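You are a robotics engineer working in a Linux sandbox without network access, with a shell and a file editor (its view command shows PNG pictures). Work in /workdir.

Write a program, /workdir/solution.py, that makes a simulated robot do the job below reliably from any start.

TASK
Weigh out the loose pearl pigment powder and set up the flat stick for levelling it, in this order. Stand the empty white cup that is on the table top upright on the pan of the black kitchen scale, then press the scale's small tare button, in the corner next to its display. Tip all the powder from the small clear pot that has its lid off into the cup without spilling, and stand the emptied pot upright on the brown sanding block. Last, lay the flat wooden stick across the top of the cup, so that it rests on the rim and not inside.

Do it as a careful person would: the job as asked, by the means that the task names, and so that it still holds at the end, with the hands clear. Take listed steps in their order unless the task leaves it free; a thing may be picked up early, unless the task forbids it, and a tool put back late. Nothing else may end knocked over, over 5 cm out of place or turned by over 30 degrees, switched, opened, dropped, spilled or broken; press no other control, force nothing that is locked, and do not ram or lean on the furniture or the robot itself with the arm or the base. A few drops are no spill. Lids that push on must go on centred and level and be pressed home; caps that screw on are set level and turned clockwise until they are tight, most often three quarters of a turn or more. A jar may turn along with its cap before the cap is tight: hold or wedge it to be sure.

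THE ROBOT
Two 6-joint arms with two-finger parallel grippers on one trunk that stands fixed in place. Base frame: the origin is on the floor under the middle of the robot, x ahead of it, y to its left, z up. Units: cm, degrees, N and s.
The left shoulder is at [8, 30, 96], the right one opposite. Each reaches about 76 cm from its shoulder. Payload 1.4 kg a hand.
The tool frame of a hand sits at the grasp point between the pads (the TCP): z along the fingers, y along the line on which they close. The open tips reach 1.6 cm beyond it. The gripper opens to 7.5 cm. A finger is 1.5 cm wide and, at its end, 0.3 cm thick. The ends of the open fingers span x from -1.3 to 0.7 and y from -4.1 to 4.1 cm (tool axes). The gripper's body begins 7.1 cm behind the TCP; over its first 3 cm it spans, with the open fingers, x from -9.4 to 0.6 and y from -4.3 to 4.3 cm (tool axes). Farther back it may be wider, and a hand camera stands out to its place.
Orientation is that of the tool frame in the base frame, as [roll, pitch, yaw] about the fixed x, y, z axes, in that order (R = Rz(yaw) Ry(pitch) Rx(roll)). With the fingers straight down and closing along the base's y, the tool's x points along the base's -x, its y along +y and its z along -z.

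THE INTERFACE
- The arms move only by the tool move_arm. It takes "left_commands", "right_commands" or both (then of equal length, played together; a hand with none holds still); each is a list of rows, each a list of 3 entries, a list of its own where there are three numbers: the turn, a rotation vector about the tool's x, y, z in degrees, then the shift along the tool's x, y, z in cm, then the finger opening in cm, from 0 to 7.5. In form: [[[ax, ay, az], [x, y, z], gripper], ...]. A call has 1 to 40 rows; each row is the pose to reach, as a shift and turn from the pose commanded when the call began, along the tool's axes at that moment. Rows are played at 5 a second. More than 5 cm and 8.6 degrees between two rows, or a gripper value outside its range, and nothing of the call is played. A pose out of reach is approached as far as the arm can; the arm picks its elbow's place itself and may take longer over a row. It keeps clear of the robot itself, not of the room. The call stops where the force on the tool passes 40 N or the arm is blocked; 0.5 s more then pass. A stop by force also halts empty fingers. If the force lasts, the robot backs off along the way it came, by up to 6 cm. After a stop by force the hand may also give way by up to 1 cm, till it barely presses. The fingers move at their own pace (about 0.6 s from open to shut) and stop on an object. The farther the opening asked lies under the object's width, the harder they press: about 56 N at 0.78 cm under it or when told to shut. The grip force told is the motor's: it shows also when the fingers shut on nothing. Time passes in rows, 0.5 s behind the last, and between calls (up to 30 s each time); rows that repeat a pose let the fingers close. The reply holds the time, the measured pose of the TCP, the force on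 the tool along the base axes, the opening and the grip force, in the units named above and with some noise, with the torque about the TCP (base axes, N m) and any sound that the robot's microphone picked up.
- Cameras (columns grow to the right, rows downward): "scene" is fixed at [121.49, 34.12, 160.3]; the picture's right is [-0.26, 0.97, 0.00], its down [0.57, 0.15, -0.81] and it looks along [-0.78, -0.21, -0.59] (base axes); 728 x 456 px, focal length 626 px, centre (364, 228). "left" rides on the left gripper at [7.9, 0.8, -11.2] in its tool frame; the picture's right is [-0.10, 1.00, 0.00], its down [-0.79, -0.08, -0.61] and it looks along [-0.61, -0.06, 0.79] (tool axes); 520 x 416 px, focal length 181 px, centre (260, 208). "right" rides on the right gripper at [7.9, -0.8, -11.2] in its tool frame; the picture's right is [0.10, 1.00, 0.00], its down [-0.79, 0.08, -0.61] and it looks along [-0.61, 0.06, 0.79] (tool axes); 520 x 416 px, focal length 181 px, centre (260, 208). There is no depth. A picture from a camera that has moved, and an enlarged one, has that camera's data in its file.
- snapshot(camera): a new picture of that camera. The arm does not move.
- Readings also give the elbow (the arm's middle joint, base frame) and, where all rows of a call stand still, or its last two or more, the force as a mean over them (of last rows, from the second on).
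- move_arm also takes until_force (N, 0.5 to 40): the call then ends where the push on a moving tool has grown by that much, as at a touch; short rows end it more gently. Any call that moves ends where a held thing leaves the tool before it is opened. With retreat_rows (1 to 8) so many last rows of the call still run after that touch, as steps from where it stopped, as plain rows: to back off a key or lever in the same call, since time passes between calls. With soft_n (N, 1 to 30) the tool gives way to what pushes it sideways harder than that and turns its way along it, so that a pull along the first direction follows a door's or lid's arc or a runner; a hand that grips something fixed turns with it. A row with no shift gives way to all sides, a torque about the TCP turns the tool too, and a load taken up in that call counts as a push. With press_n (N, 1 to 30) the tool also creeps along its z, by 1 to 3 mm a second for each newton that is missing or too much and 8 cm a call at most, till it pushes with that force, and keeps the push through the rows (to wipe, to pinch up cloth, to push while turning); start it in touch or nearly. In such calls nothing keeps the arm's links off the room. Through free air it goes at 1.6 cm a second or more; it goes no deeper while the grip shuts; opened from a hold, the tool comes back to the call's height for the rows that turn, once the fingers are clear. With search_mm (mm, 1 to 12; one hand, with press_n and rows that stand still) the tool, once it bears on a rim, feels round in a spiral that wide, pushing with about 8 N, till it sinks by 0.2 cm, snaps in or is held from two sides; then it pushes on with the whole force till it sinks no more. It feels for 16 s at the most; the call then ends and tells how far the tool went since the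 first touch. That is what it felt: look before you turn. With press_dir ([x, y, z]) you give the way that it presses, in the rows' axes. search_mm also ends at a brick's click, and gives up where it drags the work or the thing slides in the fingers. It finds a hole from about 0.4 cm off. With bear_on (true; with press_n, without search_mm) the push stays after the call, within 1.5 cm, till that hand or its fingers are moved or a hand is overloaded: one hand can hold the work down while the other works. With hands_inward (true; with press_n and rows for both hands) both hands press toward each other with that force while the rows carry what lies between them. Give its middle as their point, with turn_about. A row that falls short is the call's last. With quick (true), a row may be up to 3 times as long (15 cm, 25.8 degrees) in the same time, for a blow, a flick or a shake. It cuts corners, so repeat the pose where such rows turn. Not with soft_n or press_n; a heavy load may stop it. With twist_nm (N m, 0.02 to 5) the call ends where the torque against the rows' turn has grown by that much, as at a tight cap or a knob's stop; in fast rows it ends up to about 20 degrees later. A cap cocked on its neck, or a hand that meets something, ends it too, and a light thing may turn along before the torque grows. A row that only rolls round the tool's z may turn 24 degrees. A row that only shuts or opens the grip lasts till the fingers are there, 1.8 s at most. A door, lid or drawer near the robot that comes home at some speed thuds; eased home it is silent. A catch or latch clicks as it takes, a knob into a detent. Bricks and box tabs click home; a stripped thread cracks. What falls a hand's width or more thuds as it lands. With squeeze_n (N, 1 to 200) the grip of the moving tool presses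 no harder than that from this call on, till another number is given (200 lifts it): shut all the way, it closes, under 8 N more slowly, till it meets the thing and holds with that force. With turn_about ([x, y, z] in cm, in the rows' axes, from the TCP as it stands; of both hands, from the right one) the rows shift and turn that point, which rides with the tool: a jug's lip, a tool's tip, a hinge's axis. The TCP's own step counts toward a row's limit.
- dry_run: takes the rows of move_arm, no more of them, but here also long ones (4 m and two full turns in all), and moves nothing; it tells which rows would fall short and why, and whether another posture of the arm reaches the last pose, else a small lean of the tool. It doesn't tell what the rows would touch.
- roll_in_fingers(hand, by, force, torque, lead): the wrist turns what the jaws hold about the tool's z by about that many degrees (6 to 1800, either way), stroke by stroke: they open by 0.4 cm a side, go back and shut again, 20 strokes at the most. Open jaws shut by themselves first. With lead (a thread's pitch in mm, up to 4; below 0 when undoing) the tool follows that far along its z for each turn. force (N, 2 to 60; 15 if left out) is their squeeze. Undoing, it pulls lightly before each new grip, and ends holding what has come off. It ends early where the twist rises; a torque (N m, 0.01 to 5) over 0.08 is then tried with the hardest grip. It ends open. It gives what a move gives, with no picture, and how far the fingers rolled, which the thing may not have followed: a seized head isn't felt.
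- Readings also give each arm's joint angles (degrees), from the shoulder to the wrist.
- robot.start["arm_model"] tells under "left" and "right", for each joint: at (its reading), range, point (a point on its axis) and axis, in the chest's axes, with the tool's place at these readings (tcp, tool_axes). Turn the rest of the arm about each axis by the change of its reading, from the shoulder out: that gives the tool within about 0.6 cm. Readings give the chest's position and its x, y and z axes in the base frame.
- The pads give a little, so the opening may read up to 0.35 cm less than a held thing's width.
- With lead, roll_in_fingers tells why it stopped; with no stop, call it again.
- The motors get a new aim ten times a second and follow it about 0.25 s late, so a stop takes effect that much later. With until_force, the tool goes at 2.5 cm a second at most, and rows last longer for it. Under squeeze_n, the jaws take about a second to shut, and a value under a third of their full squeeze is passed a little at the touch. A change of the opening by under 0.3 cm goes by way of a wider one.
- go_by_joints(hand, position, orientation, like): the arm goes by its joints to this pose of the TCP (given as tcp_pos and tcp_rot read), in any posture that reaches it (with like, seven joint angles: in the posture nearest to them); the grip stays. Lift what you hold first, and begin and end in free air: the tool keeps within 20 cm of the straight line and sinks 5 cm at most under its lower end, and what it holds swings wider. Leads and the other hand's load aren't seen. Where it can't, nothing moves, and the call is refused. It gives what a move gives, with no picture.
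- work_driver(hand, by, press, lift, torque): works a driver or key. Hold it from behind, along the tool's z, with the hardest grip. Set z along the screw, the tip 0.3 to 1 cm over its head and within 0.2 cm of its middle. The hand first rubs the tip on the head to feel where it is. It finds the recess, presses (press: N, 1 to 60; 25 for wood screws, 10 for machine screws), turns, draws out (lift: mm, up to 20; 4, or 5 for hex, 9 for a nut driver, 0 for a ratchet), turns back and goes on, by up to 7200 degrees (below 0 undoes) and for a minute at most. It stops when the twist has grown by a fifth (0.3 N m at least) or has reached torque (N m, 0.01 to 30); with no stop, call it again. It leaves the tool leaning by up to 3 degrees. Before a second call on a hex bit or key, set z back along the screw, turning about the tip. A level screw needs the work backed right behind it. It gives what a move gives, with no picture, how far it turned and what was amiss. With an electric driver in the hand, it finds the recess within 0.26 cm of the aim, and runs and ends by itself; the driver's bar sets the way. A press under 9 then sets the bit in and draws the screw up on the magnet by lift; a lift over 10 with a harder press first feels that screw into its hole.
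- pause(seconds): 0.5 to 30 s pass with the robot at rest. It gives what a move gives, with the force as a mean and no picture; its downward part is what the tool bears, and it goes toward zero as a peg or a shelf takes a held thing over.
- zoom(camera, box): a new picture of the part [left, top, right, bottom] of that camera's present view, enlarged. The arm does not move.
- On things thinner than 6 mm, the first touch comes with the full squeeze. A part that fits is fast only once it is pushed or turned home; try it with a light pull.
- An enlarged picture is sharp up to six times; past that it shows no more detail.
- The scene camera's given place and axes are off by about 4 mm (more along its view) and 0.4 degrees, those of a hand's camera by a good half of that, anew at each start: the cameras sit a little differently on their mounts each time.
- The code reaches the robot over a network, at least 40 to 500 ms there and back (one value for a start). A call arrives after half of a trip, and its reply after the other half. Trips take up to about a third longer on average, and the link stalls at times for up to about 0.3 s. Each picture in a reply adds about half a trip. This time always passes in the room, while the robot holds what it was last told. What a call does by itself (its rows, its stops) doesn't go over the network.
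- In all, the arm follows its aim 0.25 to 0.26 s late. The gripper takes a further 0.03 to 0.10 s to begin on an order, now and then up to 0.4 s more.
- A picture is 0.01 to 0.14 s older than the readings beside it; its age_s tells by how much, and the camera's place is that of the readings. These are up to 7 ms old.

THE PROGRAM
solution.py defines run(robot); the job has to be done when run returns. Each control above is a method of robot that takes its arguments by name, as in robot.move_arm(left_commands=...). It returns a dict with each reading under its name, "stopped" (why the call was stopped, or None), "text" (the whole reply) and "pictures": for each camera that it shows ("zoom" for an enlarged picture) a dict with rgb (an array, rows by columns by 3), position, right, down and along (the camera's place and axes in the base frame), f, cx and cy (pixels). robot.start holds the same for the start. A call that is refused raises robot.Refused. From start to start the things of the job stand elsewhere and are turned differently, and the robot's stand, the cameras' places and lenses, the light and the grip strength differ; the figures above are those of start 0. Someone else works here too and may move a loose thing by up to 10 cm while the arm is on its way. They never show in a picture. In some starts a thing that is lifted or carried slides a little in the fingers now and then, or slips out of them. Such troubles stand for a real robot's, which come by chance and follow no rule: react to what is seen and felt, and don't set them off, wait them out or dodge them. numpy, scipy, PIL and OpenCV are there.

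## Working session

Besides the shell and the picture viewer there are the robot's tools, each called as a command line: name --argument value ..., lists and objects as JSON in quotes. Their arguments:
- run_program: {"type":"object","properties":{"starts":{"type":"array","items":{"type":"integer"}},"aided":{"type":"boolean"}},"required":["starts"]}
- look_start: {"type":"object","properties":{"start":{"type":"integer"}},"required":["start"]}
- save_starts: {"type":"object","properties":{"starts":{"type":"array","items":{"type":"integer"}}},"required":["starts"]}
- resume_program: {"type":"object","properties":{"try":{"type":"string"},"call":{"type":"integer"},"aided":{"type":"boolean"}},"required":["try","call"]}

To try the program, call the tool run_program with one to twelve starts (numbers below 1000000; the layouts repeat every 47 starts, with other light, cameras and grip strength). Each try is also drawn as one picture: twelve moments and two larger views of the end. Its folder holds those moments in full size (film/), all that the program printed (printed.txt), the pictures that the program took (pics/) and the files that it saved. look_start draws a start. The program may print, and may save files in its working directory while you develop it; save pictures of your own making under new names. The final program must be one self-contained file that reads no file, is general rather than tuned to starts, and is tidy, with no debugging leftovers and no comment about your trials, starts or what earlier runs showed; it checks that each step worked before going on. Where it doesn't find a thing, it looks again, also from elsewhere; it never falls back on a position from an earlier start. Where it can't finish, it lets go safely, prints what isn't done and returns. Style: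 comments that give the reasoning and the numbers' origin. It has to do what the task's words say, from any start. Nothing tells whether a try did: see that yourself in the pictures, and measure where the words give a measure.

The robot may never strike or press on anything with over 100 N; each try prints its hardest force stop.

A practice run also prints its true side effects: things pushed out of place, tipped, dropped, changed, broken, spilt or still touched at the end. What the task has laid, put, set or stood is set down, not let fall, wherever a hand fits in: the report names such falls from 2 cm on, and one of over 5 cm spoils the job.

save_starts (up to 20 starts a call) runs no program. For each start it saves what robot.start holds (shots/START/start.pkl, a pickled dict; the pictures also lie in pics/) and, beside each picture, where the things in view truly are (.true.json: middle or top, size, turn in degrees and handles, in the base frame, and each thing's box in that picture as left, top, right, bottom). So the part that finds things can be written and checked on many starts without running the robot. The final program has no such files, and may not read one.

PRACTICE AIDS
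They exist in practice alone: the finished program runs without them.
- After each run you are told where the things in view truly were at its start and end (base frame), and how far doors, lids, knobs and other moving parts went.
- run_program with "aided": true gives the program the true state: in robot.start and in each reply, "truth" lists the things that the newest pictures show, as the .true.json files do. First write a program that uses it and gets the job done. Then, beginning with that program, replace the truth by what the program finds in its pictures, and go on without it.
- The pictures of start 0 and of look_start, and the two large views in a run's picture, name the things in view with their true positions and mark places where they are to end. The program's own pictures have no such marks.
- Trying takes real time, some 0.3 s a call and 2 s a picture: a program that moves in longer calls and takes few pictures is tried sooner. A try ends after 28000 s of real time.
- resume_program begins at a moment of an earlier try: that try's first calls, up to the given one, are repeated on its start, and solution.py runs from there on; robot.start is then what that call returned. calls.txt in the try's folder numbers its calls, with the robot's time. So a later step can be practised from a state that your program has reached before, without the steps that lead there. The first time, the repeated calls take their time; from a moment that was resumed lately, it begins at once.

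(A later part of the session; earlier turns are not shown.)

```bash
cd /workdir && cat dev/parts/40_plan* dev/parts/42_pour*
```

```text
def clearance(points, radii, things, weight=1.0):
    """Least distance, for each set of balls, to the things and the bench."""
    least = np.minimum(points[..., 2] - BENCH, FAR - points[..., 0])
    for thing in things:
        least = np.minimum(least, thing.distance(points))
    return ((least - radii) * weight).min(-1)


def rate(arm, frames, gap, things):
    """(room in the reach, clearance) of tool poses of any leading shape."""
    flat = frames.reshape(-1, 4, 4)
    ease, clear = arm.ease(flat), np.full(len(flat), -9.0)
    if (ease > 0).any():
        points, radii = arm.balls(flat[ease > 0], gap)
        clear[ease > 0] = clearance(points, radii, things, weight=np.where(radii < 0.5, 2.2, 1))
    return ease.reshape(frames.shape[:-2]), clear.reshape(frames.shape[:-2])


def cost_of(arm, ways, gap, things, want=2.0, need=0.4):
    """Cost of each way (n, m, 4, 4): infinite if out of reach or too tight."""
    ease, clear = (a.min(-1) for a in rate(arm, ways, gap, things))
    cost = 3 * np.clip(1 - ease, 0, 1) ** 2 + 10 * np.clip((want - clear) / (want - need), 0, 1) ** 2
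    return np.where((ease > 0.1) & (clear > need), cost, np.inf)


def route(arm, goal, things):
    """Joint readings that take the empty hand to a pose clear of everything."""
    start, end = arm.q, arm.readings_for(goal)
    random = np.random.default_rng(0)
    middle = start + np.multiply.outer([1 / 3, 2 / 3], end - start)
    t = np.linspace(0, 1, 13)[1:, None]
    ends = clearance(*arm.balls(arm.true_pose(np.array([start, end])), arm.grip), things)
    best = None
    for spread in (0, 8, 16, 30):
        vias = (middle + spread * random.normal(size=(120 if spread else 1, 2, 6))).clip(arm.low + 4, arm.high - 4)
        vias[..., 2] = vias[..., 2].clip(min(22, start[2], end[2]))
        keys = np.concatenate([np.broadcast_to(start, (len(vias), 1, 6)), vias, np.broadcast_to(end, (len(vias), 1, 6))], 1)
        ways = (keys[:, :-1, None] + t * np.diff(keys, axis=1)[:, :, None]).reshape(len(vias), -1, 6)
        frames = arm.true_pose(ways.reshape(-1, 6))
        clear = clearance(*arm.balls(frames, arm.grip), things).reshape(len(vias), -1)
        places = frames[:, :3, 3].reshape(len(vias), -1, 3)
        from_start = np.linalg.norm(places - arm.now[:3, 3], axis=2)
        to_end = np.linalg.norm(places - goal[:3, 3], axis=2)
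        wanted = np.minimum(3.5, np.minimum(ends[0] + 0.15 * from_start, ends[1] + 0.15 * to_end))
        lack = (wanted - clear).clip(0).max(1)
        cost = 100 * lack + np.linalg.norm(np.diff(keys, axis=1), axis=2).sum(1) / 3
        k = cost.argmin()
        if best is None or cost[k] < best[0]:
            best = cost[k], lack[k], clear[k].min(), ways[k]
        if best[1] < 0.3:
            break
    note("route", arm.side, np.array(best[:3]), ends)
    if best[2] < min(0.8, ends.min() - 0.2):
        raise Trouble("no clear way for the %s arm" % arm.side)
    return thinned(arm, best[3])


def thinned(arm, joints):
    """Drop the joint steps that are much shorter than a row."""
    frames, keep, last = arm.forward(joints), [], arm.forward(arm.q)
    for k, frame in enumerate(frames):
        if len(line(last, frame, 1.5)) > 1 or k == len(frames) - 1:
            keep.append(k)
            last = frame
    return joints[keep]


class Grip:
    """Ways of holding a thing. `ways` are tool poses in its frame, from the grip back to a stand-off."""

    def __init__(self, use):
        self.sink = 0
        if use == "cup":
            side, pitch = grid([-1, 1], np.arange(30, 81, 2.5)).T
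            holds = pose(about(0, -side * 6) @ pointing(0 * pitch, pitch),
                         np.stack([0 * side, 4.1 * side, 9.5 - np.interp(pitch, [45, 70], [1.3, 0.7])], 1))
            away = np.multiply.outer([0, 1.5, 3, 4.5], (-0.4, 0, 1))
            self.cost, self.opening, self.squeeze, self.held = pitch / 4, 3.0, 20, (0.15, 1.2)
        elif use == "pour":
            pitch = np.array([90.0, 82, 75])
            holds = pose(pointing(0 * pitch, pitch), (-0.4, 0, 1.8))
            away = np.array([(0, 0, 0), (-2, 0, 0.5), (-4, 0, 1.5), (-6, 0, 3)])
            self.cost, self.opening, self.squeeze, self.held = 0 * pitch, 7.5, 25, (4.3, 6.0)
        elif use == "pot":
            pitch = np.arange(30, 66, 2.5)
            holds = pose(pointing(0 * pitch, pitch), (-0.5, 0, 2.3))
            away = np.multiply.outer([0, 1.5, 3, 4.5], (-0.7, 0, 1))
            self.cost, self.opening, self.squeeze, self.held = abs(pitch - 50) / 10, 7.5, 25, (4.3, 6.0)
        elif use == "pot from above":
            pitch, height = grid([5, 15, 25], [2.6, 3.6]).T
            holds = pose(pointing(0 * pitch, pitch), np.outer(height, UP))
            away = np.multiply.outer([0, 1.5, 3, 4.5], (-0.15, 0, 1))
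            self.cost, self.opening, self.squeeze, self.held = height, 7.5, 25, (4.3, 6.0)
        elif use == "pot by its rim":
            side, pitch = grid([-1, 1], [5, 15, 25, 35]).T
            holds = pose(pointing(0 * pitch, pitch), np.outer(side, (0, 2.4, 0)) + (-0.3, 0, 4.3))
            away = np.multiply.outer([0, 1.5, 3, 4.5], (-0.15, 0, 1))
            self.cost, self.opening, self.squeeze, self.held = pitch / 10, 2.4, 20, (0.05, 1.0)
        elif use == "stick by its edges":
            along, pitch = grid([0, -1.5, 1.5], np.arange(5, 50, 10)).T
            axes = pointing(0 * pitch, pitch)
            holds = pose(axes, np.outer(along, (1, 0, 0)) + 0.3 * UP - axes @ (0.7, 0, 1.6))
            away = np.multiply.outer([0, 1.5, 3, 4.5], (-0.15, 0, 1))
            self.cost, self.opening, self.squeeze, self.held = abs(along) + abs(pitch - 20) / 20, 4.5, 20, (1.8, 2.9)
            self.sink = 0.6
        else:
            yaw, roll = grid(np.arange(-90, 91, 15), [-90, 90]).T
            holds = pose(pointing(yaw, 90 + 0 * yaw, roll), (-8.3, 0, 0.3))
            away = np.array([0, -1.5, -3.5, -5.5])[:, None] * heading(yaw)[:, None] + np.multiply.outer([0, 0, 0.3, 2], UP)
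            self.cost, self.opening, self.squeeze, self.held = abs(yaw) / 90, 3.0, 20, (-1, 0.6)
        self.ways = shifted(holds[:, None], away)

    def holds(self, gap):
        return self.held[0] < gap < self.held[1]


def level_under(thing, things):
    """The height of the bench, or of what stands on it, below a thing."""
    return max([BENCH] + [t.top[2] for t in things if t.distance(thing.foot * (1, 1, 0) + t.top[2] * UP) < 1])


def plan_carry(arm, thing, hold, goal, things):
    """(cost, tool poses) that lift a held thing, swing it round the arm's base and bring it down to `goal`."""
    plans = [(np.inf, None)]
    a, b = thing.frame @ hold, goal @ hold
    for rise in (1.8, 3.5, 5.5, 8, 11, 15):
        level = max(level_under(thing, things), goal[2, 3]) + rise
        tops = [shifted(a, (level - thing.foot[2]) * UP), shifted(b, (level - goal[2, 3]) * UP)]
        swings = [bearing(top[:3, 3] - arm.base) for top in tops]
        n = int(np.linalg.norm((b - a)[:3, 3]) / 1.5 + np.linalg.norm(turn_of(np.linalg.inv(a) @ b)) / 6) + 2
        unswung = [pose(about(2, -swing)) @ shifted(top, -arm.base) for top, swing in zip(tops, swings)]
        over = pose(about(2, np.linspace(*swings, n + 1)[1:]), arm.base) @ blend(*unswung, n)
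        way = np.concatenate([line(a, tops[0]), over, line(tops[1], shifted(b, 1.5 * UP))])
        cost = cost_of(arm, way[None], 2 * thing.size[1] * (thing.kind == "pot"), things)[0]
        if np.isfinite(cost):
            clear, slid = (clearance(apply(poses @ np.linalg.inv(hold), thing.solid(1.5)), 0, things)
                           for poses in (way, shifted(over, -2.2 * UP)))
            wanted = np.minimum(1.3, 0.4 * np.linalg.norm(way[:, None, :3, 3] - [a[:3, 3], b[:3, 3]], axis=2).min(1))
            cost += rise / 2 + 20 * (wanted - clear).clip(0).max() + 3 * max(0, 1.3 - slid.min())
            plans.append((cost if clear.min() > -0.2 else np.inf, np.concatenate([line(a, tops[0]), over])))
    return min(plans, key=lambda plan: plan[0])


def plan_put(arm, thing, way, opening, spot, things):
    """(cost, carry, tool poses from the release back) to stand a held thing upright on a spot."""
    yaws = np.arange(-180, 180, 10) + thing.yaw
    goals = pose(about(2, yaws), spot)
    puts = goals[:, None] @ way
    costs = cost_of(arm, puts, opening, things) + abs(yaws - thing.yaw) / 90
    plans = [(np.inf, None, None)]
    for k in np.argsort(costs)[:min(4, np.isfinite(costs).sum())]:
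        cost, carry = plan_carry(arm, thing, way[0], goals[k], things)
        plans.append((costs[k] + cost, carry, puts[k]))
    return min(plans, key=lambda plan: plan[0])


def plan_take(arms, thing, uses, things, then):
    """(arm, the thing's turn, grip, way) for the first of these uses that works; `then` prices what follows."""
    frames = thing.frame @ pose(about(2, np.arange(-180, 180, 10 if thing.kind in ROUND else 180)))
    plans = []
    for grip in map(Grip, uses):
        picks = frames[:, None, None] @ grip.ways
        for arm in arms:
            costs = cost_of(arm, picks, grip.opening, things) + grip.cost + np.linalg.norm(thing.foot - arm.base) / 15
            costs += abs(wrap(bearing(picks[..., 0, :3, 2]) - bearing(thing.foot - arm.base))) / 90
            for j, way in enumerate(grip.ways):
                i = costs[:, j].argmin()
                if np.isfinite(costs[i, j]):
                    turned = Thing(thing.kind, frames[i])
                    plans.append((costs[i, j] + then(arm, turned, grip, way), arm, turned, grip, way))
        if any(np.isfinite(plan[0]) for plan in plans):
            break
    return cheapest(plans, "no arm can both take the %s and bring it where it is to go" % thing.kind)


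def cheapest(plans, complaint):
    plans = [p for p in plans if np.isfinite(p[0])]
    if not plans:
        raise Trouble(complaint)
    best = min(plans, key=lambda p: p[0])
    note("plan", best[0], best[1].side, "of", len(plans))
    return best[1:]


def plan_press(arms, button, things):
    plans = []
    for arm in arms:
        yaw, pitch = grid(np.arange(-90, 91, 10) + bearing(button - arm.base), np.arange(0, 46, 5)).T
        axes = pointing(yaw, pitch)
        tips = pose(axes, button - axes @ np.array([0.2, 0, 1.6]))
        ways = shifted(tips[:, None], np.multiply.outer([0, 1, 2.5, 4], UP))
        cost = cost_of(arm, ways, 0.0, things, want=1.7, need=1.0)
        cost = cost + abs(pitch - 10) / 10 + abs(yaw - bearing(button - arm.base)) / 60
        plans.append((cost.min(), arm, ways[cost.argmin()]))
    return cheapest(plans, "no arm can reach the tare button")

MOUTH = 2.45


def tipped(cup, tilt, side, yaw, height):
    """Pot poses with the lowest point of the lip `height` over the cup's rim."""
    axes = about(2, yaw) @ turn(tilt[..., None] * heading(side + 90))
    lip = (axes @ (MOUTH * heading(side) + SIZES["pot"][2] * UP)[..., None])[..., 0]
    short = np.interp(tilt, [110, 180], [0.7, MOUTH])
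    height = np.maximum(height, 1.8 + 4.4 * np.cos(np.radians(tilt)))
    spout = cup.top + height[..., None] * UP - short[..., None] * heading(yaw + side)
    return pose(axes, spout - lip), spout


def plan_pour(arm, hold, cup, things):
    """(cost, tool poses 10 degrees apart) from upright beside the cup to as near upside down as the arm can."""
    tilts, sides = np.arange(0, 171, 10.0), np.arange(-75, 76, 7.5)
    yaws = np.arange(-120, 121, 10.0) + bearing(cup.foot - arm.base)
    cells = grid(tilts, sides, yaws)
    cost, heights = np.full(len(cells), np.inf), np.zeros(len(cells))
    for height in (2.0, 3.0, 4.0, 5.0, 6.5):
        todo = np.flatnonzero(cost > 0.25 * height)
        pots, spouts = tipped(cup, *cells[todo].T, height)
        ease = arm.ease(pots @ hold)
        todo, pots, spouts, ease = (a[ease > 0.3] for a in (todo, pots, spouts, ease))
        if not len(todo):
            continue
        points, radii = arm.balls(pots @ hold, 5.4)
        clear = clearance(points, radii, things)
        offset = points - spouts[:, None]
        stream = (np.hypot(np.hypot(offset[..., 0], offset[..., 1]), offset[..., 2].clip(0) * 3) - radii).min(1)
        flowing = cells[todo, 0] >= 70
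        here = (0.25 * height + 2 * np.clip(2 - clear, 0, 2) ** 2 + np.clip(1 - ease, 0, 1)
                + flowing * 2 * np.clip(2.0 - stream, 0, 2) ** 2)
        here[(clear < 1.0) | (flowing & (stream < 1.0))] = np.inf
        better = here < cost[todo]
        cost[todo[better]], heights[todo[better]] = here[better], height
    poses = tipped(cup, *cells.T, heights)[0] @ hold
    joints = arm.inverse(poses)[0].reshape(len(tilts), -1, 6)
    cost, poses = cost.reshape(len(tilts), -1), poses.reshape(len(tilts), -1, 4, 4)
    turns = cells[:cost.shape[1], 1:]
    apart = abs(turns[:, None] - turns).max(2) > 20
    totals, came = [cost[0]], []
    for k in range(1, len(tilts)):
        options = np.where(apart, np.inf, totals[-1][:, None] + cdist(joints[k - 1], joints[k], "sqeuclidean") / 400)
        totals.append(cost[k] + options.min(0))
        came.append(options.argmin(0))
    worth = [total.min() - 0.7 * tilt for total, tilt in zip(totals, tilts)]
    last = int(np.argmin(worth))
    if tilts[last] < 130 or np.isinf(worth[last]):
        return np.inf, None
    chain = [totals[last].argmin()]
    for options in came[:last][::-1]:
        chain.append(options[chain[-1]])
    return worth[last], poses[np.arange(last + 1), chain[::-1]]
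```

```bash
cd /workdir && cat dev/parts/90_job*
```

```text
USES = {"cup": ["cup"], "pot": ["pot", "pour", "pot from above", "pot by its rim"], "stick": ["stick", "stick by its edges"]}
PARK = np.array([75.0, -25, 95, 70, 90, 0])


class Job:
    def __init__(self, robot):
        self.arms = [Arm(robot, side) for side in ("left", "right")]
        self.eyes = Eyes(robot, self.arms)
        self.things, self.others = self.eyes.things, self.eyes.others
        self.arm = self.name = self.grip = self.way = self.first_way = self.home = None
        self.faint, self.tipped, self.emptied = set(), False, False

    def parked(self, arm):
        return PARK * [arm.out * arm.axes[0, 2], 1, 1, 1, 1, 1]

    def move(self, arm, goal):
        if not play({arm: route(arm, goal, self.others())}):
            raise Trouble("the %s arm was stopped on its way" % arm.side)

    def park(self, arms):
        for arm in arms:
            if abs(arm.q - self.parked(arm)).max() > 10:
                self.move(arm, arm.true_pose(self.parked(arm)))

    def travel(self, arm, goal):
        self.park([other for other in self.arms if other is not arm])
        self.move(arm, goal)

    def wake(self):
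        play({arm: arm.readings_for(line(arm.now, shifted(arm.now, max(0.0, 101 - arm.now[2, 3]) * UP), 2.5)) for arm in self.arms})
        folded = {arm: np.r_[arm.q[0], PARK[1:]] for arm in self.arms}
        play({arm: thinned(arm, np.r_[np.linspace(arm.q, q, 30), np.linspace(q, self.parked(arm), 30)]) for arm, q in folded.items()})

    def overhead(self, arm, places):
        """Hand pictures from above the bench."""
        middle = bearing(self.things["scale"].foot - arm.base) * 0.8 if "scale" in self.things else -20 * arm.out
        for swing, distance, yaw, roll in places:
            goals = (arm.polar(middle + swing, distance, 113, pitch, yaw, roll) for pitch in range(10, 90, 5))
            self.travel(arm, next(goal for goal in goals if arm.ease(goal) > 1.2))
            yield self.eyes.hand_view(arm)

    def prepare(self):
        self.wake()
        whole = self.eyes.whole()
        self.eyes.chart(whole)
        for name in ("tin 1", "tin 2", "cup", "scale", "stick", "block", "lid", "pot"):
            self.eyes.seek(name, [whole])
        self.eyes.chart(whole)
        for arm in self.arms:
            list(self.overhead(arm, [(0, 36, 0, 0), (-12, 44, -30, -70), (-10, 60, 0, -85), (-8, 38, -35, 20),
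                                     (10, 38, 35, -20), (12, 44, 30, 70), (0, 60, 0, 85)]))
            if self.eyes.cal.count(arm) < 3:
                raise Trouble("the %s hand's camera cannot be matched to the bench" % arm.side)
        self.park(self.arms)
        whole.frame = whole.given @ self.eyes.cal.scene
        for name, thing in list(self.things.items()):
            self.eyes.seek(name, [whole], thing.foot, 3)
        for name in ("cup", "scale", "stick", "block", "pot"):
            if name not in self.things:
                self.find(name)

    def find(self, name):
        """Look all over the bench with the arms out of the way, then from above with each hand."""
        self.park(self.arms)
        if name in self.things and self.eyes.look(name, self.eyes.views(self.things[name].top)):
            return
        if self.eyes.seek(name, [self.eyes.whole()], fallen=True):
            return
        for arm in self.arms:
            for view in self.overhead(arm, [(0, 36, 0, 0), (0, 58, 0, 0), (30 * arm.out, 48, 0, 0)]):
                if self.eyes.seek(name, [view], arm.now[:3, 3], 35, fallen=True):
                    return
        raise Trouble("the %s is nowhere to be seen" % name)

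    def see(self, name, arm=None):
        if not self.eyes.look(name, self.eyes.views(self.things[name].top, arm, learn=False)):
            self.find(name)
        return self.things[name]

    def still_there(self, name, views):
        """True: a thing is within 1.5 cm of where it was; False: it is seen elsewhere; None: it is missing."""
        old = self.things[name]
        if self.eyes.look(name, views) is False and name not in self.faint:
            return None
        return bool(self.things[name].shift_from(old) < 1.5)

    def find_missing(self, name):
        """If a thing that did not show from close by has not moved, only the close view was poor."""
        old = self.things[name]
        self.find(name)
        if self.things[name].shift_from(old) < 1:
            self.faint.add(name)

    def take(self, name, uses, then):
        """Pick a thing up and lift it a little."""
        for _ in range(7):
            arm, self.things[name], grip, way = plan_take(self.arms, self.things[name], uses, self.others(name), then)
            if abs(arm.gap - grip.opening) > 0.3:
                arm.fingers(grip.opening, 2)
            self.travel(arm, self.things[name].frame @ way[-1])
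            there = self.still_there(name, self.eyes.views(self.things[name].top, arm))
            if there:
                arm.go(*(self.things[name].frame @ way[:0:-1]))
                arm.go(self.things[name].frame @ way[0], step=0.5, within=0.2)
                there = self.still_there(name, self.eyes.views(self.things[name].top, arm, learn=False))
                if there and arm.settle(self.things[name].frame @ way[0], 0.35) and self.lift(arm, name, grip, way):
                    self.faint.discard(name)
                    return
                self.withdraw(arm, grip, way)
                self.see(name, arm)
            elif there is None:
                self.find_missing(name)
        raise Trouble("the %s could not be picked up" % name)

    def lift(self, arm, name, grip, way):
        """Shut the fingers and lift; True if the thing came along."""
        thing = self.things[name]
        if grip.sink:
            arm.go(shifted(arm.now, -grip.sink * UP), step=0.2)
        arm.fingers(0, 5, grip.squeeze, 3)
        note("gap", arm.gap)
        if not grip.holds(arm.gap):
            return False
        self.arm, self.name, self.grip = arm, name, grip
        self.home = np.r_[thing.foot[:2], level_under(thing, self.others(name))] if thing.lies else thing.foot
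        self.way = self.first_way = regripped(way, np.linalg.inv(thing.frame) @ arm.now)
        self.carry(line(arm.now, shifted(arm.now, 2 * UP), 0.6))
        views = self.eyes.views(thing.top, arm, learn=False)
        seen = self.feel(views)
        left = likeness(thing.kind, thing.frame[None], views)[0][0]
        note("left behind", left)
        stayed = left > max(ENOUGH[thing.kind], seen)
        if not stayed and not slid(self.first_way, self.way):
            return True
        self.name, self.things[name] = None, thing
        arm.go(thing.frame @ (way if stayed else self.way)[0], step=0.6)
        return False

    def feel(self, views):
        """Update the pose of the held thing and the grip on it; returns how well it shows."""
        expected = Thing(self.name, self.arm.now @ np.linalg.inv(self.way[0]), -1)
        thing = self.things[self.name] = self.eyes.in_hand(self.name, expected.frame, self.arm.now, views) or expected
        self.way = regripped(self.way, np.linalg.inv(thing.frame) @ self.arm.now)
        return thing.score

    def carry(self, poses):
        done = self.arm.follow(poses)
        self.things[self.name] = Thing(self.name, self.arm.now @ np.linalg.inv(self.way[0]))
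        if "left the tool" in self.arm.reply["text"] or not self.grip.holds(self.arm.gap):
            raise Lost()
        if not done:
            raise Hindered()

    def withdraw(self, arm, grip, way):
        """Open and go back the way the hand came to a thing."""
        if arm.grip != grip.opening:
            arm.fingers(grip.opening, 2, steps=4)
        arm.go(*(arm.now @ np.linalg.inv(way[0]) @ way[1:]), step=0.8)

    def plan_release(self, spot):
        """(carry, tool poses from the release back) for the held thing."""
        level = regripped(self.first_way, pose(self.first_way[0, :3, :3], self.way[0, :3, 3]))
        for way, rise in ((self.way, 0), (level, 0), (level, 0.7), (level, 1.4)):
            thing = Thing(self.name, self.arm.now @ np.linalg.inv(way[0]))
            _, carry, release = plan_put(self.arm, thing, way, self.grip.opening, spot + rise * UP, self.others(self.name))
            if carry is not None:
                note("release", way is level, rise)
                return carry, release, Thing(self.name, pose((release[0] @ np.linalg.inv(way[0]))[:3, :3], spot))
        raise Hindered()

    def put(self, spot, target=None):
        """Stand the held thing on `spot()`, a place that belongs to the thing named `target`."""
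        arm, name, there = self.arm, self.name, False
        for _ in range(5):
            carry, release, thing = self.plan_release(spot())
            if there:
                break
            self.carry(carry)
            views = self.eyes.views((spot() + self.things[name].top) / 2, arm, radius=18)
            self.feel(views)
            there = target is None or self.arrived(target, views)
        else:
            raise Hindered()
        goal, above = (shifted(release[0], height * UP) for height in (0.2, 1.4))
        if np.linalg.norm(turn_of(np.linalg.inv(goal) @ arm.now)) > 15:
            self.carry(carry)
        self.carry(line(arm.now, above))
        arm.settle(above, 0.4)
        arm.go(goal, step=0.35, within=0.3)
        self.name, self.things[name] = None, thing
        self.withdraw(arm, self.grip, release)

    def arrived(self, target, views):
        there = self.still_there(target, views)
        if there is None:
            raise Hindered(target)
        return there

    def recover(self):
        """After a slip: open, rise clear and find the thing again."""
        name, self.name = self.name, None
        note("LOST", name, self.arm.reply["stopped"], self.arm.gap)
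        self.arm.fingers(self.grip.opening, 2)
        self.withdraw(self.arm, self.grip, self.way)
        del self.things[name]
        self.find(name)

    def put_back(self):
        try:
            self.put(lambda: self.home)
        except Hindered:
            raise Trouble("the %s cannot be put back" % self.name)

    def attempt(self, step, complaint):
        """Repeat a step that takes a thing and stands it down until it reports success."""
        for _ in range(5):
            try:
                try:
                    if step():
                        return
                except Hindered as missing:
                    note("HINDERED", missing.args)
                    self.put_back()
                    for name in missing.args:
                        self.find_missing(name)
            except Lost:
                self.recover()
        raise Trouble(complaint)

    def bring(self, name, target, point, done):
        """Move a thing to a point of another one, until `done(thing, target)` shows."""
        def spot():
            return self.things[target].at(point)

        def then(arm, thing, grip, way):
            return plan_put(arm, thing, way, grip.opening, spot(), self.others(name))[0]

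        def step():
            if target == "block" and self.things[name].lies:
                self.raise_pot()
            self.take(name, USES[name], then)
            self.put(spot, target)
            return done(self.see(name, self.arm), self.things[target])

        self.attempt(step, "the %s does not stay on the %s" % (name, target))

    def raise_pot(self):
        """Stand a pot that is down on the bench on a free tin, where the hand has room below it."""
        tins = [name for name, tin in self.things.items() if tin.kind == "tin" and tin.distance(self.things["stick"].foot) > 2]
        if not tins:
            raise Trouble("there is nothing high to stand the pot on")
        self.bring("pot", tins[0], (0, 0, SIZES["tin"][2]), pot_on)

    def place_cup(self):
        self.bring("cup", "scale", PAN, lambda cup, scale: cup_on_pan(cup, scale, 2.0))

    def restore_cup(self):
        """Stand the cup on the pan again if it or the scale has been moved; True if that was needed."""
        if cup_on_pan(self.things["cup"], self.things["scale"]) or cup_on_pan(self.things["cup"], self.see("scale")):
            return False
        self.place_cup()
        return True

    def tare(self):
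        for depth in (0.6, 0.8, 1.0, 1.2, 1.2):
            self.restore_cup()
            button = self.things["scale"].at(BUTTON)
            arm, way = plan_press(self.arms, button, self.others("scale"))
            if arm.grip:
                arm.fingers(0, 4, 10)
            self.travel(arm, way[-1])
            views = self.eyes.views(self.things["scale"].top, arm)
            there = {name: self.still_there(name, views) for name in ("scale", "cup")}
            for name in there:
                if there[name] is None:
                    self.find_missing(name)
            if not all(there.values()):
                continue
            way = shifted(way, self.things["scale"].at(BUTTON) - button)
            arm.go(way[1], step=0.8, within=0.2)
            arm.go(shifted(way[0], -depth * UP), step=0.3)
            clicked = "click" in arm.reply["text"]
            note("pressed", (arm.now - way[0])[:3, 3], clicked)
            arm.go(way[-1])
            if clicked or "click" in arm.reply["text"]:
                return
        raise Trouble("the tare button gave no click")

    def plan_tipping(self, arm, pot, way):
        cost, poses = plan_pour(arm, way[0], self.things["cup"], self.others("pot"))
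        if poses is None:
            return cost, None, None
        more, carry = plan_carry(arm, pot, way[0], shifted(poses[0] @ np.linalg.inv(way[0]), -1.8 * UP), self.others("pot"))
        return cost + more, carry, poses

    def tip(self):
        """Take the pot, turn it upside down over the cup and stand it back."""
        if self.restore_cup() and not self.tipped:
            self.tare()
        if self.things["pot"].foot[2] < BENCH + 8:
            self.raise_pot()
        self.take("pot", ["pour"], lambda arm, pot, grip, way: self.plan_tipping(arm, pot, way)[0])
        there = False
        for _ in range(5):
            _, carry, poses = self.plan_tipping(self.arm, self.things["pot"], self.way)
            if carry is None or slid(self.first_way, self.way) or not cup_on_pan(self.things["cup"], self.things["scale"]):
                raise Hindered()
            if there:
                break
            self.carry(carry)
            views = self.eyes.views(self.things["cup"].top, self.arm)
            self.feel(views)
            there = self.arrived("cup", views)
        else:
            raise Hindered()
        self.tipped = True
        self.carry(np.concatenate([line(self.arm.now, poses[0]), poses[1:8]] + [blend(a, b, 3) for a, b in zip(poses[7:], poses[8:])]))
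        self.carry(poses[[-2, -3, -2, -1, -1] * 2])
        self.feel(self.eyes.views(self.things["cup"].top, self.arm, False, 12))
        self.emptied = upside_down_over(self.things["pot"], self.things["cup"])
        note("tipped", len(poses) * 10 - 10, (self.arm.now - poses[-1])[:3, 3], self.emptied)
        self.carry(poses[::-1])
        self.put_back()
        self.see("pot", self.arm)
        return self.emptied

    def pour(self):
        self.attempt(lambda: self.emptied or self.tip(), "the pot could not be emptied")

    def place_pot(self):
        self.bring("pot", "block", (0, 0, SIZES["block"][2]), pot_on)

    def place_stick(self):
        self.restore_cup()
        self.bring("stick", "cup", (0, 0, SIZES["cup"][2]), stick_on_rim)

    def finish(self):
        """With the hands clear, look at everything once more and put right what has not held."""
        for _ in range(3):
            self.park(self.arms)
            scale, cup, block, pot, stick = (self.see(name) for name in ("scale", "cup", "block", "pot", "stick"))
            if not pot_on(pot, block):
                self.place_pot()
            elif not stick_on_rim(stick, cup):
                self.place_stick()
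            elif cup_on_pan(cup, scale, 4.0):
                return
        raise Trouble("the things do not stay as they were set")

    def give_up(self):
        """Set down whatever is held, where it came from or else right below, and clear the hands."""
        try:
            if self.name:
                try:
                    self.put_back()
                except Trouble:
                    thing = self.things[self.name]
                    lowest = apply(thing.frame, thing.solid())[:, 2].min()
                    self.arm.go(shifted(self.arm.now, (level_under(thing, self.others(self.name)) + 0.2 - lowest) * UP), step=0.5)
                    self.withdraw(self.arm, self.grip, self.way)
        except Lost:
            self.withdraw(self.arm, self.grip, self.way)
        self.park(self.arms)


def regripped(way, hold):
    """The same way back from another hold on the thing."""
    return shifted(hold, (way - way[0])[:, :3, 3])


def slid(old, new):
    change = np.linalg.inv(old[0]) @ new[0]
    return np.linalg.norm(change[:3, 3]) > 1.2 or np.linalg.norm(turn_of(change)) > 15


def cup_on_pan(cup, scale, within=3.0):
    return not cup.lies and np.linalg.norm(cup.foot - scale.at(PAN)) < within


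def upside_down_over(pot, cup):
    return pot.frame[2, 2] < -0.7 and np.linalg.norm((pot.top - cup.top)[:2]) < 2.5


def pot_on(pot, stand):
    room = (stand.size[0] - 3, stand.size[1] - 1.9, 0.5)
    return not pot.lies and (abs((pot.foot - stand.top) @ stand.frame[:3, :3]) < room).all()


def stick_on_rim(stick, cup):
    return (abs((cup.top - stick.foot) @ stick.frame[:3, :3]) < (2.5, 1.5, 0.5)).all()


def run(robot):
    job = Job(robot)
    steps = [("finding the things", job.prepare), ("standing the cup on the scale", job.place_cup),
             ("pressing tare", job.tare), ("tipping the powder into the cup", job.pour),
             ("standing the pot on the block", job.place_pot), ("laying the stick across the cup", job.place_stick),
             ("the last check", job.finish)]
    for k, (_, step) in enumerate(steps):
        try:
            step()
        except (Trouble, robot.Refused) as reason:
            print("Stopped: %s. Not done: %s." % (reason, ", ".join(what for what, _ in steps[k:])))
            note(traceback.format_exc())
            try:
                job.give_up()
            except (Trouble, robot.Refused) as reason:
                print("The hands could not be cleared: %s." % reason)
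            return
    print("Done: the powder is in the tared cup, the pot is on the block and the stick lies across the rim.")
```

```bash
cd /workdir && cat dev/t11.py dev/t12.py; ls runs | tr '\n' ' '; cat dev/rep.py
```

```text
# rescue plans: pot standing / lying, stick flat, at random places near their carry
exec(open('/workdir/dev/load.py').read())
USES = {"cup": ["cup"], "pot": ["pot", "pour", "pot from above", "pot by its rim"], "stick": ["stick", "stick by its edges"]}
G0=Grip
class Grip(G0):
    def __init__(s,u): G0.__init__(s,u); s.use=u
mode=sys.argv[1]; rng=np.random.default_rng(int(sys.argv[2])); res=[]
def attempt(arms,W,name,spot):
    O=[t for k,t in W.items() if k!=name]; t0=time.time()
    try: arm,t,g,way=plan_take(arms,W[name],USES[name],O,lambda arm,thing,grip,way: plan_put(arm,thing,way,grip.opening,spot,O)[0]); r=arm.side+' '+g.use
    except Trouble: r=None
    return r,round(time.time()-t0,1)
if mode=='six':
    arms,W=world(6); W['cup']=Thing('cup',pose(place=(52.2,13.2,91.8))); W['pot']=Thing('pot',pose(place=(54.4,4.5,91.8))); print(attempt(arms,W,'pot',W['tinR'].top)); sys.exit()
for n in range(int(sys.argv[3])):
    s=int(rng.choice([k for k in range(47) if k!=39])); arms,W=world(s); cup0=W['cup']; W['cup']=Thing('cup',pose(place=W['scale'].at(PAN)))
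    name='stick' if mode=='stick' else 'cup' if mode=='cup' else 'pot'
    a,b={'stand':(W['tinR'],W['cup']),'lie':(W['tinR'],W['block']),'stick':(W['tinL'],W['cup']),'cup':(cup0,W['cup'])}[mode]
    O=[t for k,t in W.items() if k!=name]
    for _ in range(500):
        p=a.foot+(b.foot-a.foot)*rng.uniform(.2,1)+rng.normal(size=3)*(1.5 if mode=='stand' else 4); p[2]=90
        if W['scale'].distance(p+UP)<0: p[2]=91.8
        yaw=rng.uniform(-180,180) if mode!='stick' else W['stick'].yaw+rng.normal()*25
        t=Thing(name,pose(about(2,yaw)@about(1,90-np.degrees(TAPER.get(name,0))),p+2.8*UP) if mode in('lie','cup') else pose(about(2,yaw),p))
        if min(o.distance(apply(t.frame,t.solid())+.25*UP).min() for o in O)>0.1: break
    W[name]=t; r=attempt(arms,W,name,{'pot':W['tinR'].top,'stick':W['cup'].top,'cup':W['scale'].at(PAN)}[name]); res.append(r[0] is not None); print(s,t.foot-W['scale'].foot,round(yaw),r)
print(mode,np.mean(res))
exec(open('/workdir/dev/load.py').read())
arms,W=world(6); a=arms[0]
print('joint range',a.low,a.high, 'base',a.base)
for z in (92,95,102):
    print('z',z)
    for r in (30,35,40,45,50,55,60,65,70):
        ok=[p for p in range(-40,100,5) if a.ease(a.polar(0,r,z,p))>.1]
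        ok2=[y for y in range(0,181,10) if any(a.ease(a.polar(0,r,z,p,y))>.1 for p in (45,))]
        print('  r',r,'pitch',(min(ok),max(ok)) if ok else None,'yaw@45',max(ok2) if ok2 else None)
W['cup']=Thing('cup',pose(place=(52.2,13.2,91.8))); t=W['pot']=Thing('pot',pose(place=(54.4,4.5,91.8))); O=[v for k,v in W.items() if k!='pot']
frames = t.frame @ pose(about(2, np.arange(-180, 180, 10)))
for u in ["pot", "pot from above", "pot by its rim"]:
    g=Grip(u)
    for arm in arms:
        e,c=(x.min(-1) for x in rate(arm,frames[:,None,None]@g.ways,g.opening,O)); i=np.unravel_index(np.where(e>.1,c,-99).argmax(),c.shape)
        print(u,arm.side,(e>.1).sum(),'best clear %.2f'%c[i],'yaw',i[0]*10-180,'hold',i[1])
004_start0 005_start0 006_start2 007_start0 007_start8 008_start7 009_start1 009_start14 009_start21 009_start23 009_start27 009_start33 009_start35 009_start37 009_start46 009_start5 010_start1 010_start14 010_start33 010_start5 011_start1 011_start14 011_start33 011_start5 012_start1 012_start14 012_start33 012_start5 013_start14 014_start5 015_start5 016_start5 017_start10 017_start12 017_start14 017_start19 017_start22 017_start24 017_start3 017_start33 017_start41 017_start46 017_start8 017_start9 018_start10 018_start11 018_start14 018_start24 018_start3 018_start4 018_start41 018_start6 # short report of a batch: odd events, big in-hand changes, weak looks
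import sys,glob,re,numpy as np
for f in sorted(glob.glob(f'/workdir/runs/{sys.argv[1]}_*/log.txt')):
    L=open(f).read().split('\n'); out=[]; gaps=[]
    for i,l in enumerate(L):
        nxt=L[i+1].strip() if i+1<len(L) else ''
        if l.startswith('gap'): gaps.append(l.split()[1])
        if l.startswith('in hand'):
            v=[np.array(x.split(),float) for x in re.findall(r'\[([^\]]*)\]',l)]
            if (np.linalg.norm(v[1])>(1.0 if 'cup' not in l else 2.2)) or np.linalg.norm(v[2])>11 or 'err  expected' in nxt: out.append(l+' '+nxt)
        if l.startswith('look') and ' True err' not in nxt: out.append(l+' '+nxt)
        if re.match('HINDERED|LOST|stopped|Traceback|release True|release False [^0]|.*Trouble:',l) or re.search('TRUTH (block|scale|lid)',l): out.append(l)
        if l.startswith('tipped'): gaps.append('tip'+l.split()[1]+l.split()[-1][0])
        if l.startswith('pressed'): gaps.append('press'+l.split()[-1][0])
    print('==',f.split('/')[-2],' '.join(gaps))
    for l in out: print('   ',re.sub(r' +',' ',l).replace('array','')[:200])
```

```bash
cd /workdir && for r in runs/*start6 runs/*start9 runs/*start14; do echo == $r; grep -n -E "LOST|HINDERED|left behind|stopped|TRUTH pot" $r/log.txt 2>/dev/null | head -24; done | cut -c1-170 | head -150
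```

```text
== runs/018_start6
73:left behind 0.00762600322341341
111:    TRUTH pot [ 55.   -3.4 105.2] [103.0, 107.5] 2.0 1
114:left behind -0.3431355728492373
116:    TRUTH pot [54.4  4.5 94. ] [91.8, 96.2] 15.0 0
117:stopped stopped in row 16 (left hand): the held thing left the tool; the commanded pose is now the measured one
118:LOST pot stopped in row 16 (left hand): the held thing left the tool; the commanded pose is now the measured one 2.86
== runs/017_start9
73:left behind 0.06338377899765894
107:    TRUTH pot [ 49.3 -23.4 104. ] [101.8, 106.2] -155.0 0
109:    TRUTH pot [ 49.2 -23.5 105.8] [103.6, 108.1] -155.0 0
112:left behind -0.4840295687449057
113:    TRUTH pot [ 49.7 -22.5 104. ] [101.8, 106.2] -166.0 0
114:stopped stopped in row 8 (right hand): the held thing left the tool; the commanded pose is now the measured one
115:LOST pot stopped in row 8 (right hand): the held thing left the tool; the commanded pose is now the measured one 2.23
128:    TRUTH pot [ 49.8 -22.7 104. ] [101.8, 106.2] -165.0 0
130:    TRUTH pot [ 49.6 -22.7 104. ] [101.8, 106.2] -164.0 0
133:left behind -0.0638523465109481
134:HINDERED ()
135:    TRUTH pot [ 49.2 -22.6 106.8] [104.3, 109.3] -164.0 4
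139:    TRUTH pot [ 49.3 -22.8 104.5] [102.0, 107.1] -164.0 5
141:    TRUTH pot [ 49.3 -22.7 104.8] [102.4, 107.3] -164.0 4
143:    TRUTH pot [ 49.3 -22.7 104.1] [101.7, 106.5] -164.0 3
146:    TRUTH pot [ 49.3 -22.8 104. ] [101.8, 106.2] -165.0 0
157:    TRUTH pot [ 49.2 -22.8 105.8] [103.6, 108.0] -164.0 0
160:left behind -0.3906023322579575
161:    TRUTH pot [ 47.6  -8.1 107.8] [105.4, 110.1] -154.0 3
167:    TRUTH pot [ 48.4  -5.8 106.6] [102.5, 110.7] 142.0 144
168:    TRUTH pot [ 48.5  -5.4 108.4] [105.4, 111.4] 136.0 167
169:    TRUTH pot [ 48.2  -5.7 107.9] [105.0, 110.9] 136.0 168
173:    TRUTH pot [ 47.7  -8.1 105. ] [102.7, 107.3] -153.0 2
174:    TRUTH pot [ 49.  -22.7 107. ] [104.5, 109.5] -153.0 5
== runs/009_start14
== runs/010_start14
== runs/011_start14
74:left behind 0.03184604766272715
== runs/012_start14
74:left behind 0.06637878097527727
113:    TRUTH pot [ 56.2 -14.5 105.1] [102.9, 107.4] 88.0 1
116:left behind -0.29722172974255656
118:    TRUTH pot [ 52.3  -2.3 103.2] [100.4, 106.0] 160.0 11
125:    TRUTH pot [ 51.    7.7 101.2] [98.5, 104.0] 94.0 9
== runs/013_start14
== runs/017_start14
74:left behind 0.04404585207869745
109:    TRUTH pot [ 56.2 -14.6 105.7] [103.5, 108.0] 88.0 1
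112:left behind 0.15863099967398359
113:HINDERED ()
114:    TRUTH pot [ 55.9 -14.5 108.6] [106.1, 111.1] 78.0 5
118:    TRUTH pot [ 56.1 -14.6 106.3] [103.6, 108.9] 78.0 8
120:    TRUTH pot [ 56.4 -14.7 104.9] [102.3, 107.6] 78.0 8
122:    TRUTH pot [ 56.7 -14.7 104. ] [101.8, 106.2] 78.0 0
133:    TRUTH pot [ 56.7 -14.7 105.6] [103.3, 107.8] 78.0 1
136:left behind 0.05926455612534248
137:    TRUTH pot [ 53.6  -1.6 107.8] [105.5, 110.2] 115.0 2
143:    TRUTH pot [ 52.4   0.2 107.3] [103.7, 111.0] -104.0 153
144:    TRUTH pot [ 52.3   0.4 107.5] [104.5, 110.5] -107.0 166
145:    TRUTH pot [ 52.3   0.4 107.3] [104.4, 110.3] -107.0 167
149:    TRUTH pot [ 53.2  -1.5 105.2] [102.6, 107.8] 115.0 8
150:    TRUTH pot [ 56.7 -14.7 107.5] [104.9, 110.2] 36.0 7
154:    TRUTH pot [ 57.  -14.8 105.9] [103.6, 108.1] 34.0 1
156:    TRUTH pot [ 56.8 -14.9 104.1] [101.9, 106.4] 33.0 1
174:left behind -0.0884768834457968
175:    TRUTH pot [ 44.4 -22.9  95.6] [92.1, 99.0] 140.0 93
176:stopped stopped in row 18 (right hand): the held thing left the tool; the commanded pose is now the measured one
177:LOST pot stopped in row 18 (right hand): the held thing left the tool; the commanded pose is now the measured one 1.97
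== runs/018_start14
74:left behind 0.07776190001862138
114:    TRUTH pot [ 56.1 -14.5 105.4] [103.2, 107.7] 88.0 0
117:left behind 0.18740207058299818
118:    TRUTH pot [ 55.8 -14.8 104. ] [101.8, 106.3] 87.0 0
131:    TRUTH pot [ 55.8 -14.9 105.7] [103.5, 108.0] 87.0 1
134:left behind 0.14439454816615305
135:    TRUTH pot [ 53.6  -1.8 107.8] [105.6, 110.1] 123.0 1
141:    TRUTH pot [ 52.6   0.5 106.1] [102.2, 110.0] -107.0 150
142:    TRUTH pot [ 52.2   0.9 107.7] [105.0, 110.3] -115.0 173
143:    TRUTH pot [ 52.3   0.7 107.3] [104.7, 110.0] -116.0 174
147:    TRUTH pot [ 53.3  -1.5 105. ] [102.6, 107.5] 123.0 4
149:    TRUTH pot [ 55.7 -14.8 107.9] [105.6, 110.3] 43.0 2
154:    TRUTH pot [ 55.6 -15.1 105.4] [103.1, 107.7] 43.0 2
156:    TRUTH pot [ 55.7 -15.  104.3] [101.9, 106.6] 43.0 2
158:    TRUTH pot [ 55.7 -15.1 104. ] [101.8, 106.2] 44.0 0
171:    TRUTH pot [ 55.8 -15.2 105.9] [103.7, 108.1] 44.0 0
174:left behind -0.4214412051880221
176:    TRUTH pot [ 40.4 -25.1 106.8] [104.4, 109.1] 43.0 2
183:    TRUTH pot [ 40.3 -25.5  96.4] [94.1, 98.7] 42.0 2
185:    TRUTH pot [ 40.6 -25.5  95.3] [92.9, 97.6] 42.0 2
187:    TRUTH pot [ 40.7 -25.5  95.2] [93.0, 97.4] 42.0 0
204:left behind -0.5540778881757078
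```

```bash
cd /workdir && cat dev/load.py; python3 dev/t12.py; cat dev/mock.py
```

```text
import glob,pickle,json,sys,time
sys.path.insert(0,'/workdir/dev')
from mont import mont
def note(*a): pass
for f in sorted(glob.glob('/workdir/dev/parts/*.py')):
    if '90_' not in f: exec(compile(open(f).read(),f,'exec'))
np.set_printoptions(linewidth=220, suppress=True, precision=2)
KIND={'mixing cup':'cup','pearl pigment pot':'pot','gloss paint tin':'tin','sanding block':'block','stir stick':'stick','kitchen scale':'scale','lid':'lid'}
def probe(d):
    pics,q=pickle.load(open(d+'/views.pkl','rb')); P=[p for _,p,_ in pics]
    return mosaic([P[0],P[2],P[1],P[3]]),P[4:]
def u8(c): return np.ascontiguousarray(np.uint8((c*220).clip(0,255))[...,::-1])
def truth(s):
    T={}
    for c in ['scene']:
        for t in json.load(open(f'/workdir/shots/{s}/pics/000_{c}.true.json'))['things']:
            k=KIND.get(t['name'])
            if k and k not in('tin','lid'): T[k]=(np.array(t['centre'][:2]+t['foot_top_z'][:1]),0. if k=='scale' else t['yaw'])
    f=T['scale'][0]
    T['tinL']=(f+[-3,25,0],0); T['tinR']=(f+[4,-17,0],0); T['lid']=(f+[-9,-17,0],0)
    return T
def draw(im,v,t,col=(0,0,255)):
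    e,pp=looks(t.kind,((v.eye-t.foot)@t.frame[:3,:3])[None]); e=e.reshape(-1,2,3)
    for a,b in v.project(apply(t.frame,e.reshape(-1,3)))[0].reshape(-1,2,2):
        m=a+(b-a)*.25; n=a+(b-a)*.75
        if abs(m).max()<5000: cv2.line(im,tuple((m*16).astype(int).tolist()),tuple((n*16).astype(int).tolist()),col,1,cv2.LINE_AA,4)
    return im
def world(s):
    T=truth(s); st=pickle.load(open(f'/workdir/shots/{s}/start.pkl','rb'))
    class R: start=st
    return [Arm(R,x) for x in('left','right')],{n:Thing(n[:3] if n.startswith('tin') else n,pose(about(2,y),f)) for n,(f,y) in T.items()}
joint range [-148.  -88.    2.  -88.    2. -118.] [173. 118. 175.  88. 178. 118.] base [ 6.01 30.   91.92]
z 92
  r 30 pitch (-15, 70) yaw@45 90
  r 35 pitch (-10, 85) yaw@45 90
  r 40 pitch (-5, 85) yaw@45 90
  r 45 pitch (5, 90) yaw@45 80
  r 50 pitch (15, 90) yaw@45 70
  r 55 pitch (25, 95) yaw@45 60
  r 60 pitch (35, 95) yaw@45 40
  r 65 pitch (50, 95) yaw@45 None
  r 70 pitch (60, 95) yaw@45 None
z 95
  r 30 pitch (-10, 75) yaw@45 90
  r 35 pitch (-5, 90) yaw@45 90
  r 40 pitch (0, 90) yaw@45 80
  r 45 pitch (10, 90) yaw@45 80
  r 50 pitch (20, 95) yaw@45 70
  r 55 pitch (30, 95) yaw@45 60
  r 60 pitch (40, 95) yaw@45 40
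  r 65 pitch (50, 95) yaw@45 None
  r 70 pitch (65, 95) yaw@45 None
z 102
  r 30 pitch (5, 90) yaw@45 70
  r 35 pitch (5, 95) yaw@45 70
  r 40 pitch (10, 95) yaw@45 70
  r 45 pitch (20, 95) yaw@45 70
  r 50 pitch (25, 95) yaw@45 60
  r 55 pitch (35, 95) yaw@45 40
  r 60 pitch (45, 95) yaw@45 10
  r 65 pitch (55, 95) yaw@45 None
  r 70 pitch (70, 95) yaw@45 None
pot left 175 best clear -0.97 yaw -70 hold 0
pot right 122 best clear -1.58 yaw 0 hold 14
pot from above left 0 best clear -9.00 yaw -180 hold 0
pot from above right 0 best clear -9.00 yaw -180 hold 0
pot by its rim left 15 best clear 0.32 yaw -50 hold 3
pot by its rim right 0 best clear -9.00 yaw -180 hold 0
# kinematic mock with true-state perception: tests the flow only.  usage: mock.py start [event]
import sys,os,traceback
exec(open('/workdir/dev/load.py').read()); exec(compile(open('/workdir/dev/parts/90_job.py').read(),'90_job.py','exec'))
V=os.environ.get('V')
def note(*a):
    if V and 'settle' not in str(a[0]): print(*a)
s=int(sys.argv[1]); event=sys.argv[2] if len(sys.argv)>2 else ''
arms,W=world(s); W['tin 1']=W.pop('tinL'); W['tin 2']=W.pop('tinR'); A={a.side:a for a in arms}
class Refused(Exception): pass
class Robot:
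    Refused=Refused
    start=arms[0].robot.start; t=0; pics=0; calls=0; held=None; done=False; low=9
    T={a.side:a.now for a in arms}; gap={'left':7.5,'right':7.5}
    def reply(s,stopped=None,text=''):
        r=dict(s.start,stopped=stopped,text=text,clock=s.t)
        for k,T in s.T.items():
            r[k+'_tcp_pos']=T[:3,3]; r[k+'_tcp_rot']=Rotation.from_matrix(T[:3,:3]).as_euler('xyz',degrees=True); q=np.zeros(7); q[JOINTS]=A[k].inverse(T)[0]; r[k+'_joint angles']=q; r[k+'_finger_gap']=s.gap[k]
        return r
    def drop(s):
        t=W[s.held[0]]; z=max([BENCH]+[o.top[2] for n,o in W.items() if o is not t and o.top[2]<t.foot[2]+.3 and o.distance(t.foot*(1,1,0)+(o.top[2]-.05)*UP)<0])
        print('  release',s.held[0],t.foot,'fall %.1f'%(t.foot[2]-z)); W[s.held[0]]=Thing(t.kind,pose(about(2,t.yaw),(*t.foot[:2],z))); s.held=None
    def move_arm(s,left_commands=None,right_commands=None,**o):
        s.calls+=1; text=''
        for k,C in (('left',left_commands),('right',right_commands)):
            if not C: continue
            assert len(C)<=40; T0=s.T[k]; s.t+=(len(C)*.2+.7)/(2 if left_commands and right_commands else 1)
            for r,p,g in C:
                T=T0@pose(turn(r),p); d=np.linalg.inv(s.T[k])@T; assert np.linalg.norm(d[:3,3])<=5 and np.linalg.norm(turn_of(d))<=8.6
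                if A[k].ease(T)<-.7: print('  out of reach',k,A[k].ease(T),T[:3,3])
                s.T[k]=T
                if s.held and s.held[1]==k:
                    W[s.held[0]]=Thing(s.held[0],T@s.held[2])
                    if g>s.gap[k]+.2: s.drop(); s.gap[k]=g
                    elif event=='slip'+s.held[0] and not s.done and np.linalg.norm(T[:3,3]-s.held[3])>float(sys.argv[3]): s.done=True; s.drop(); s.gap[k]=0; return s.reply('left the tool','left the tool')
                else:
                    if g==0 and s.gap[k]>0:
                        for n,w in (('cup',.5),('pot',5.3),('stick',0.02)):
                            if W[n].distance(T[:3,3])<.6: s.held=(n,k,np.linalg.inv(T)@W[n].frame,T[:3,3]); g=w
                    s.gap[k]=g
                if event.startswith('move') and not s.done and s.calls>20 and np.linalg.norm(T[:3,3]-W[event[4:]].top)<20:
                    s.done=True; W[event[4:]]=Thing(event[4:],shifted(W[event[4:]].frame,np.array(eval(sys.argv[3]))))
                if np.linalg.norm(apply(T,[(.2,0,1.6)])[0]-W['scale'].at(BUTTON))<.5: text='heard: click'
                if s.calls>2:
                    c=clearance(*A[k].balls(T,s.gap[k]),[t for n,t in W.items() if t.distance(T[:3,3])>2.5 and not(s.held and s.held[0]==n)]); s.low=min(s.low,c)
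        return s.reply(text=text)
    def zoom(s,camera,box): s.pics+=1; assert min(box)>=0; return {'pictures':{'zoom':s.start['pictures']['scene']}}
    def snapshot(s,camera): s.pics+=1; return {'pictures':{camera:s.start['pictures'][camera]}}
def search(kind,centre,radius,views,others,front,lying=False):
    if lying: return []
    return [Thing(kind,t.frame,.5) for n,t in W.items() if t.kind==kind and np.linalg.norm((t.foot-centre)[:2])<radius and not any(o.kind==kind and np.linalg.norm(o.foot-t.foot)<2 for o in others)]
def refine(kind,frame,views,spread): return Thing(kind,W[kind].frame,.5 if np.linalg.norm(W[kind].foot-frame[:3,3])<1 else -1).turned_like(Thing(kind,frame))
def search_held(kind,frame,tool,views): return Thing(kind,pose(frame[:3,:3],W[kind].foot),.5 if np.linalg.norm(W[kind].foot-frame[:3,3])<4 else -1)
def likeness(kind,frames,views,coarse=0): return np.array([.5 if np.linalg.norm(W[kind].foot-frames[0][:3,3])<1 else -.2]),np.ones(1)
Calibration.add=lambda *a:True; Calibration.count=lambda *a:5; Calibration.solve=lambda *a:0
class BenchMap:
    front=30
    def __init__(s,v): pass
View.cover=lambda *a:0
R=Robot(); run(R); print(s,event,'t %.0f calls %d pics %d least %.1f'%(R.t,R.calls,R.pics,R.low),cup_on_pan(W['cup'],W['scale']),pot_on(W['pot'],W['block']),stick_on_rim(W['stick'],W['cup']))
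```

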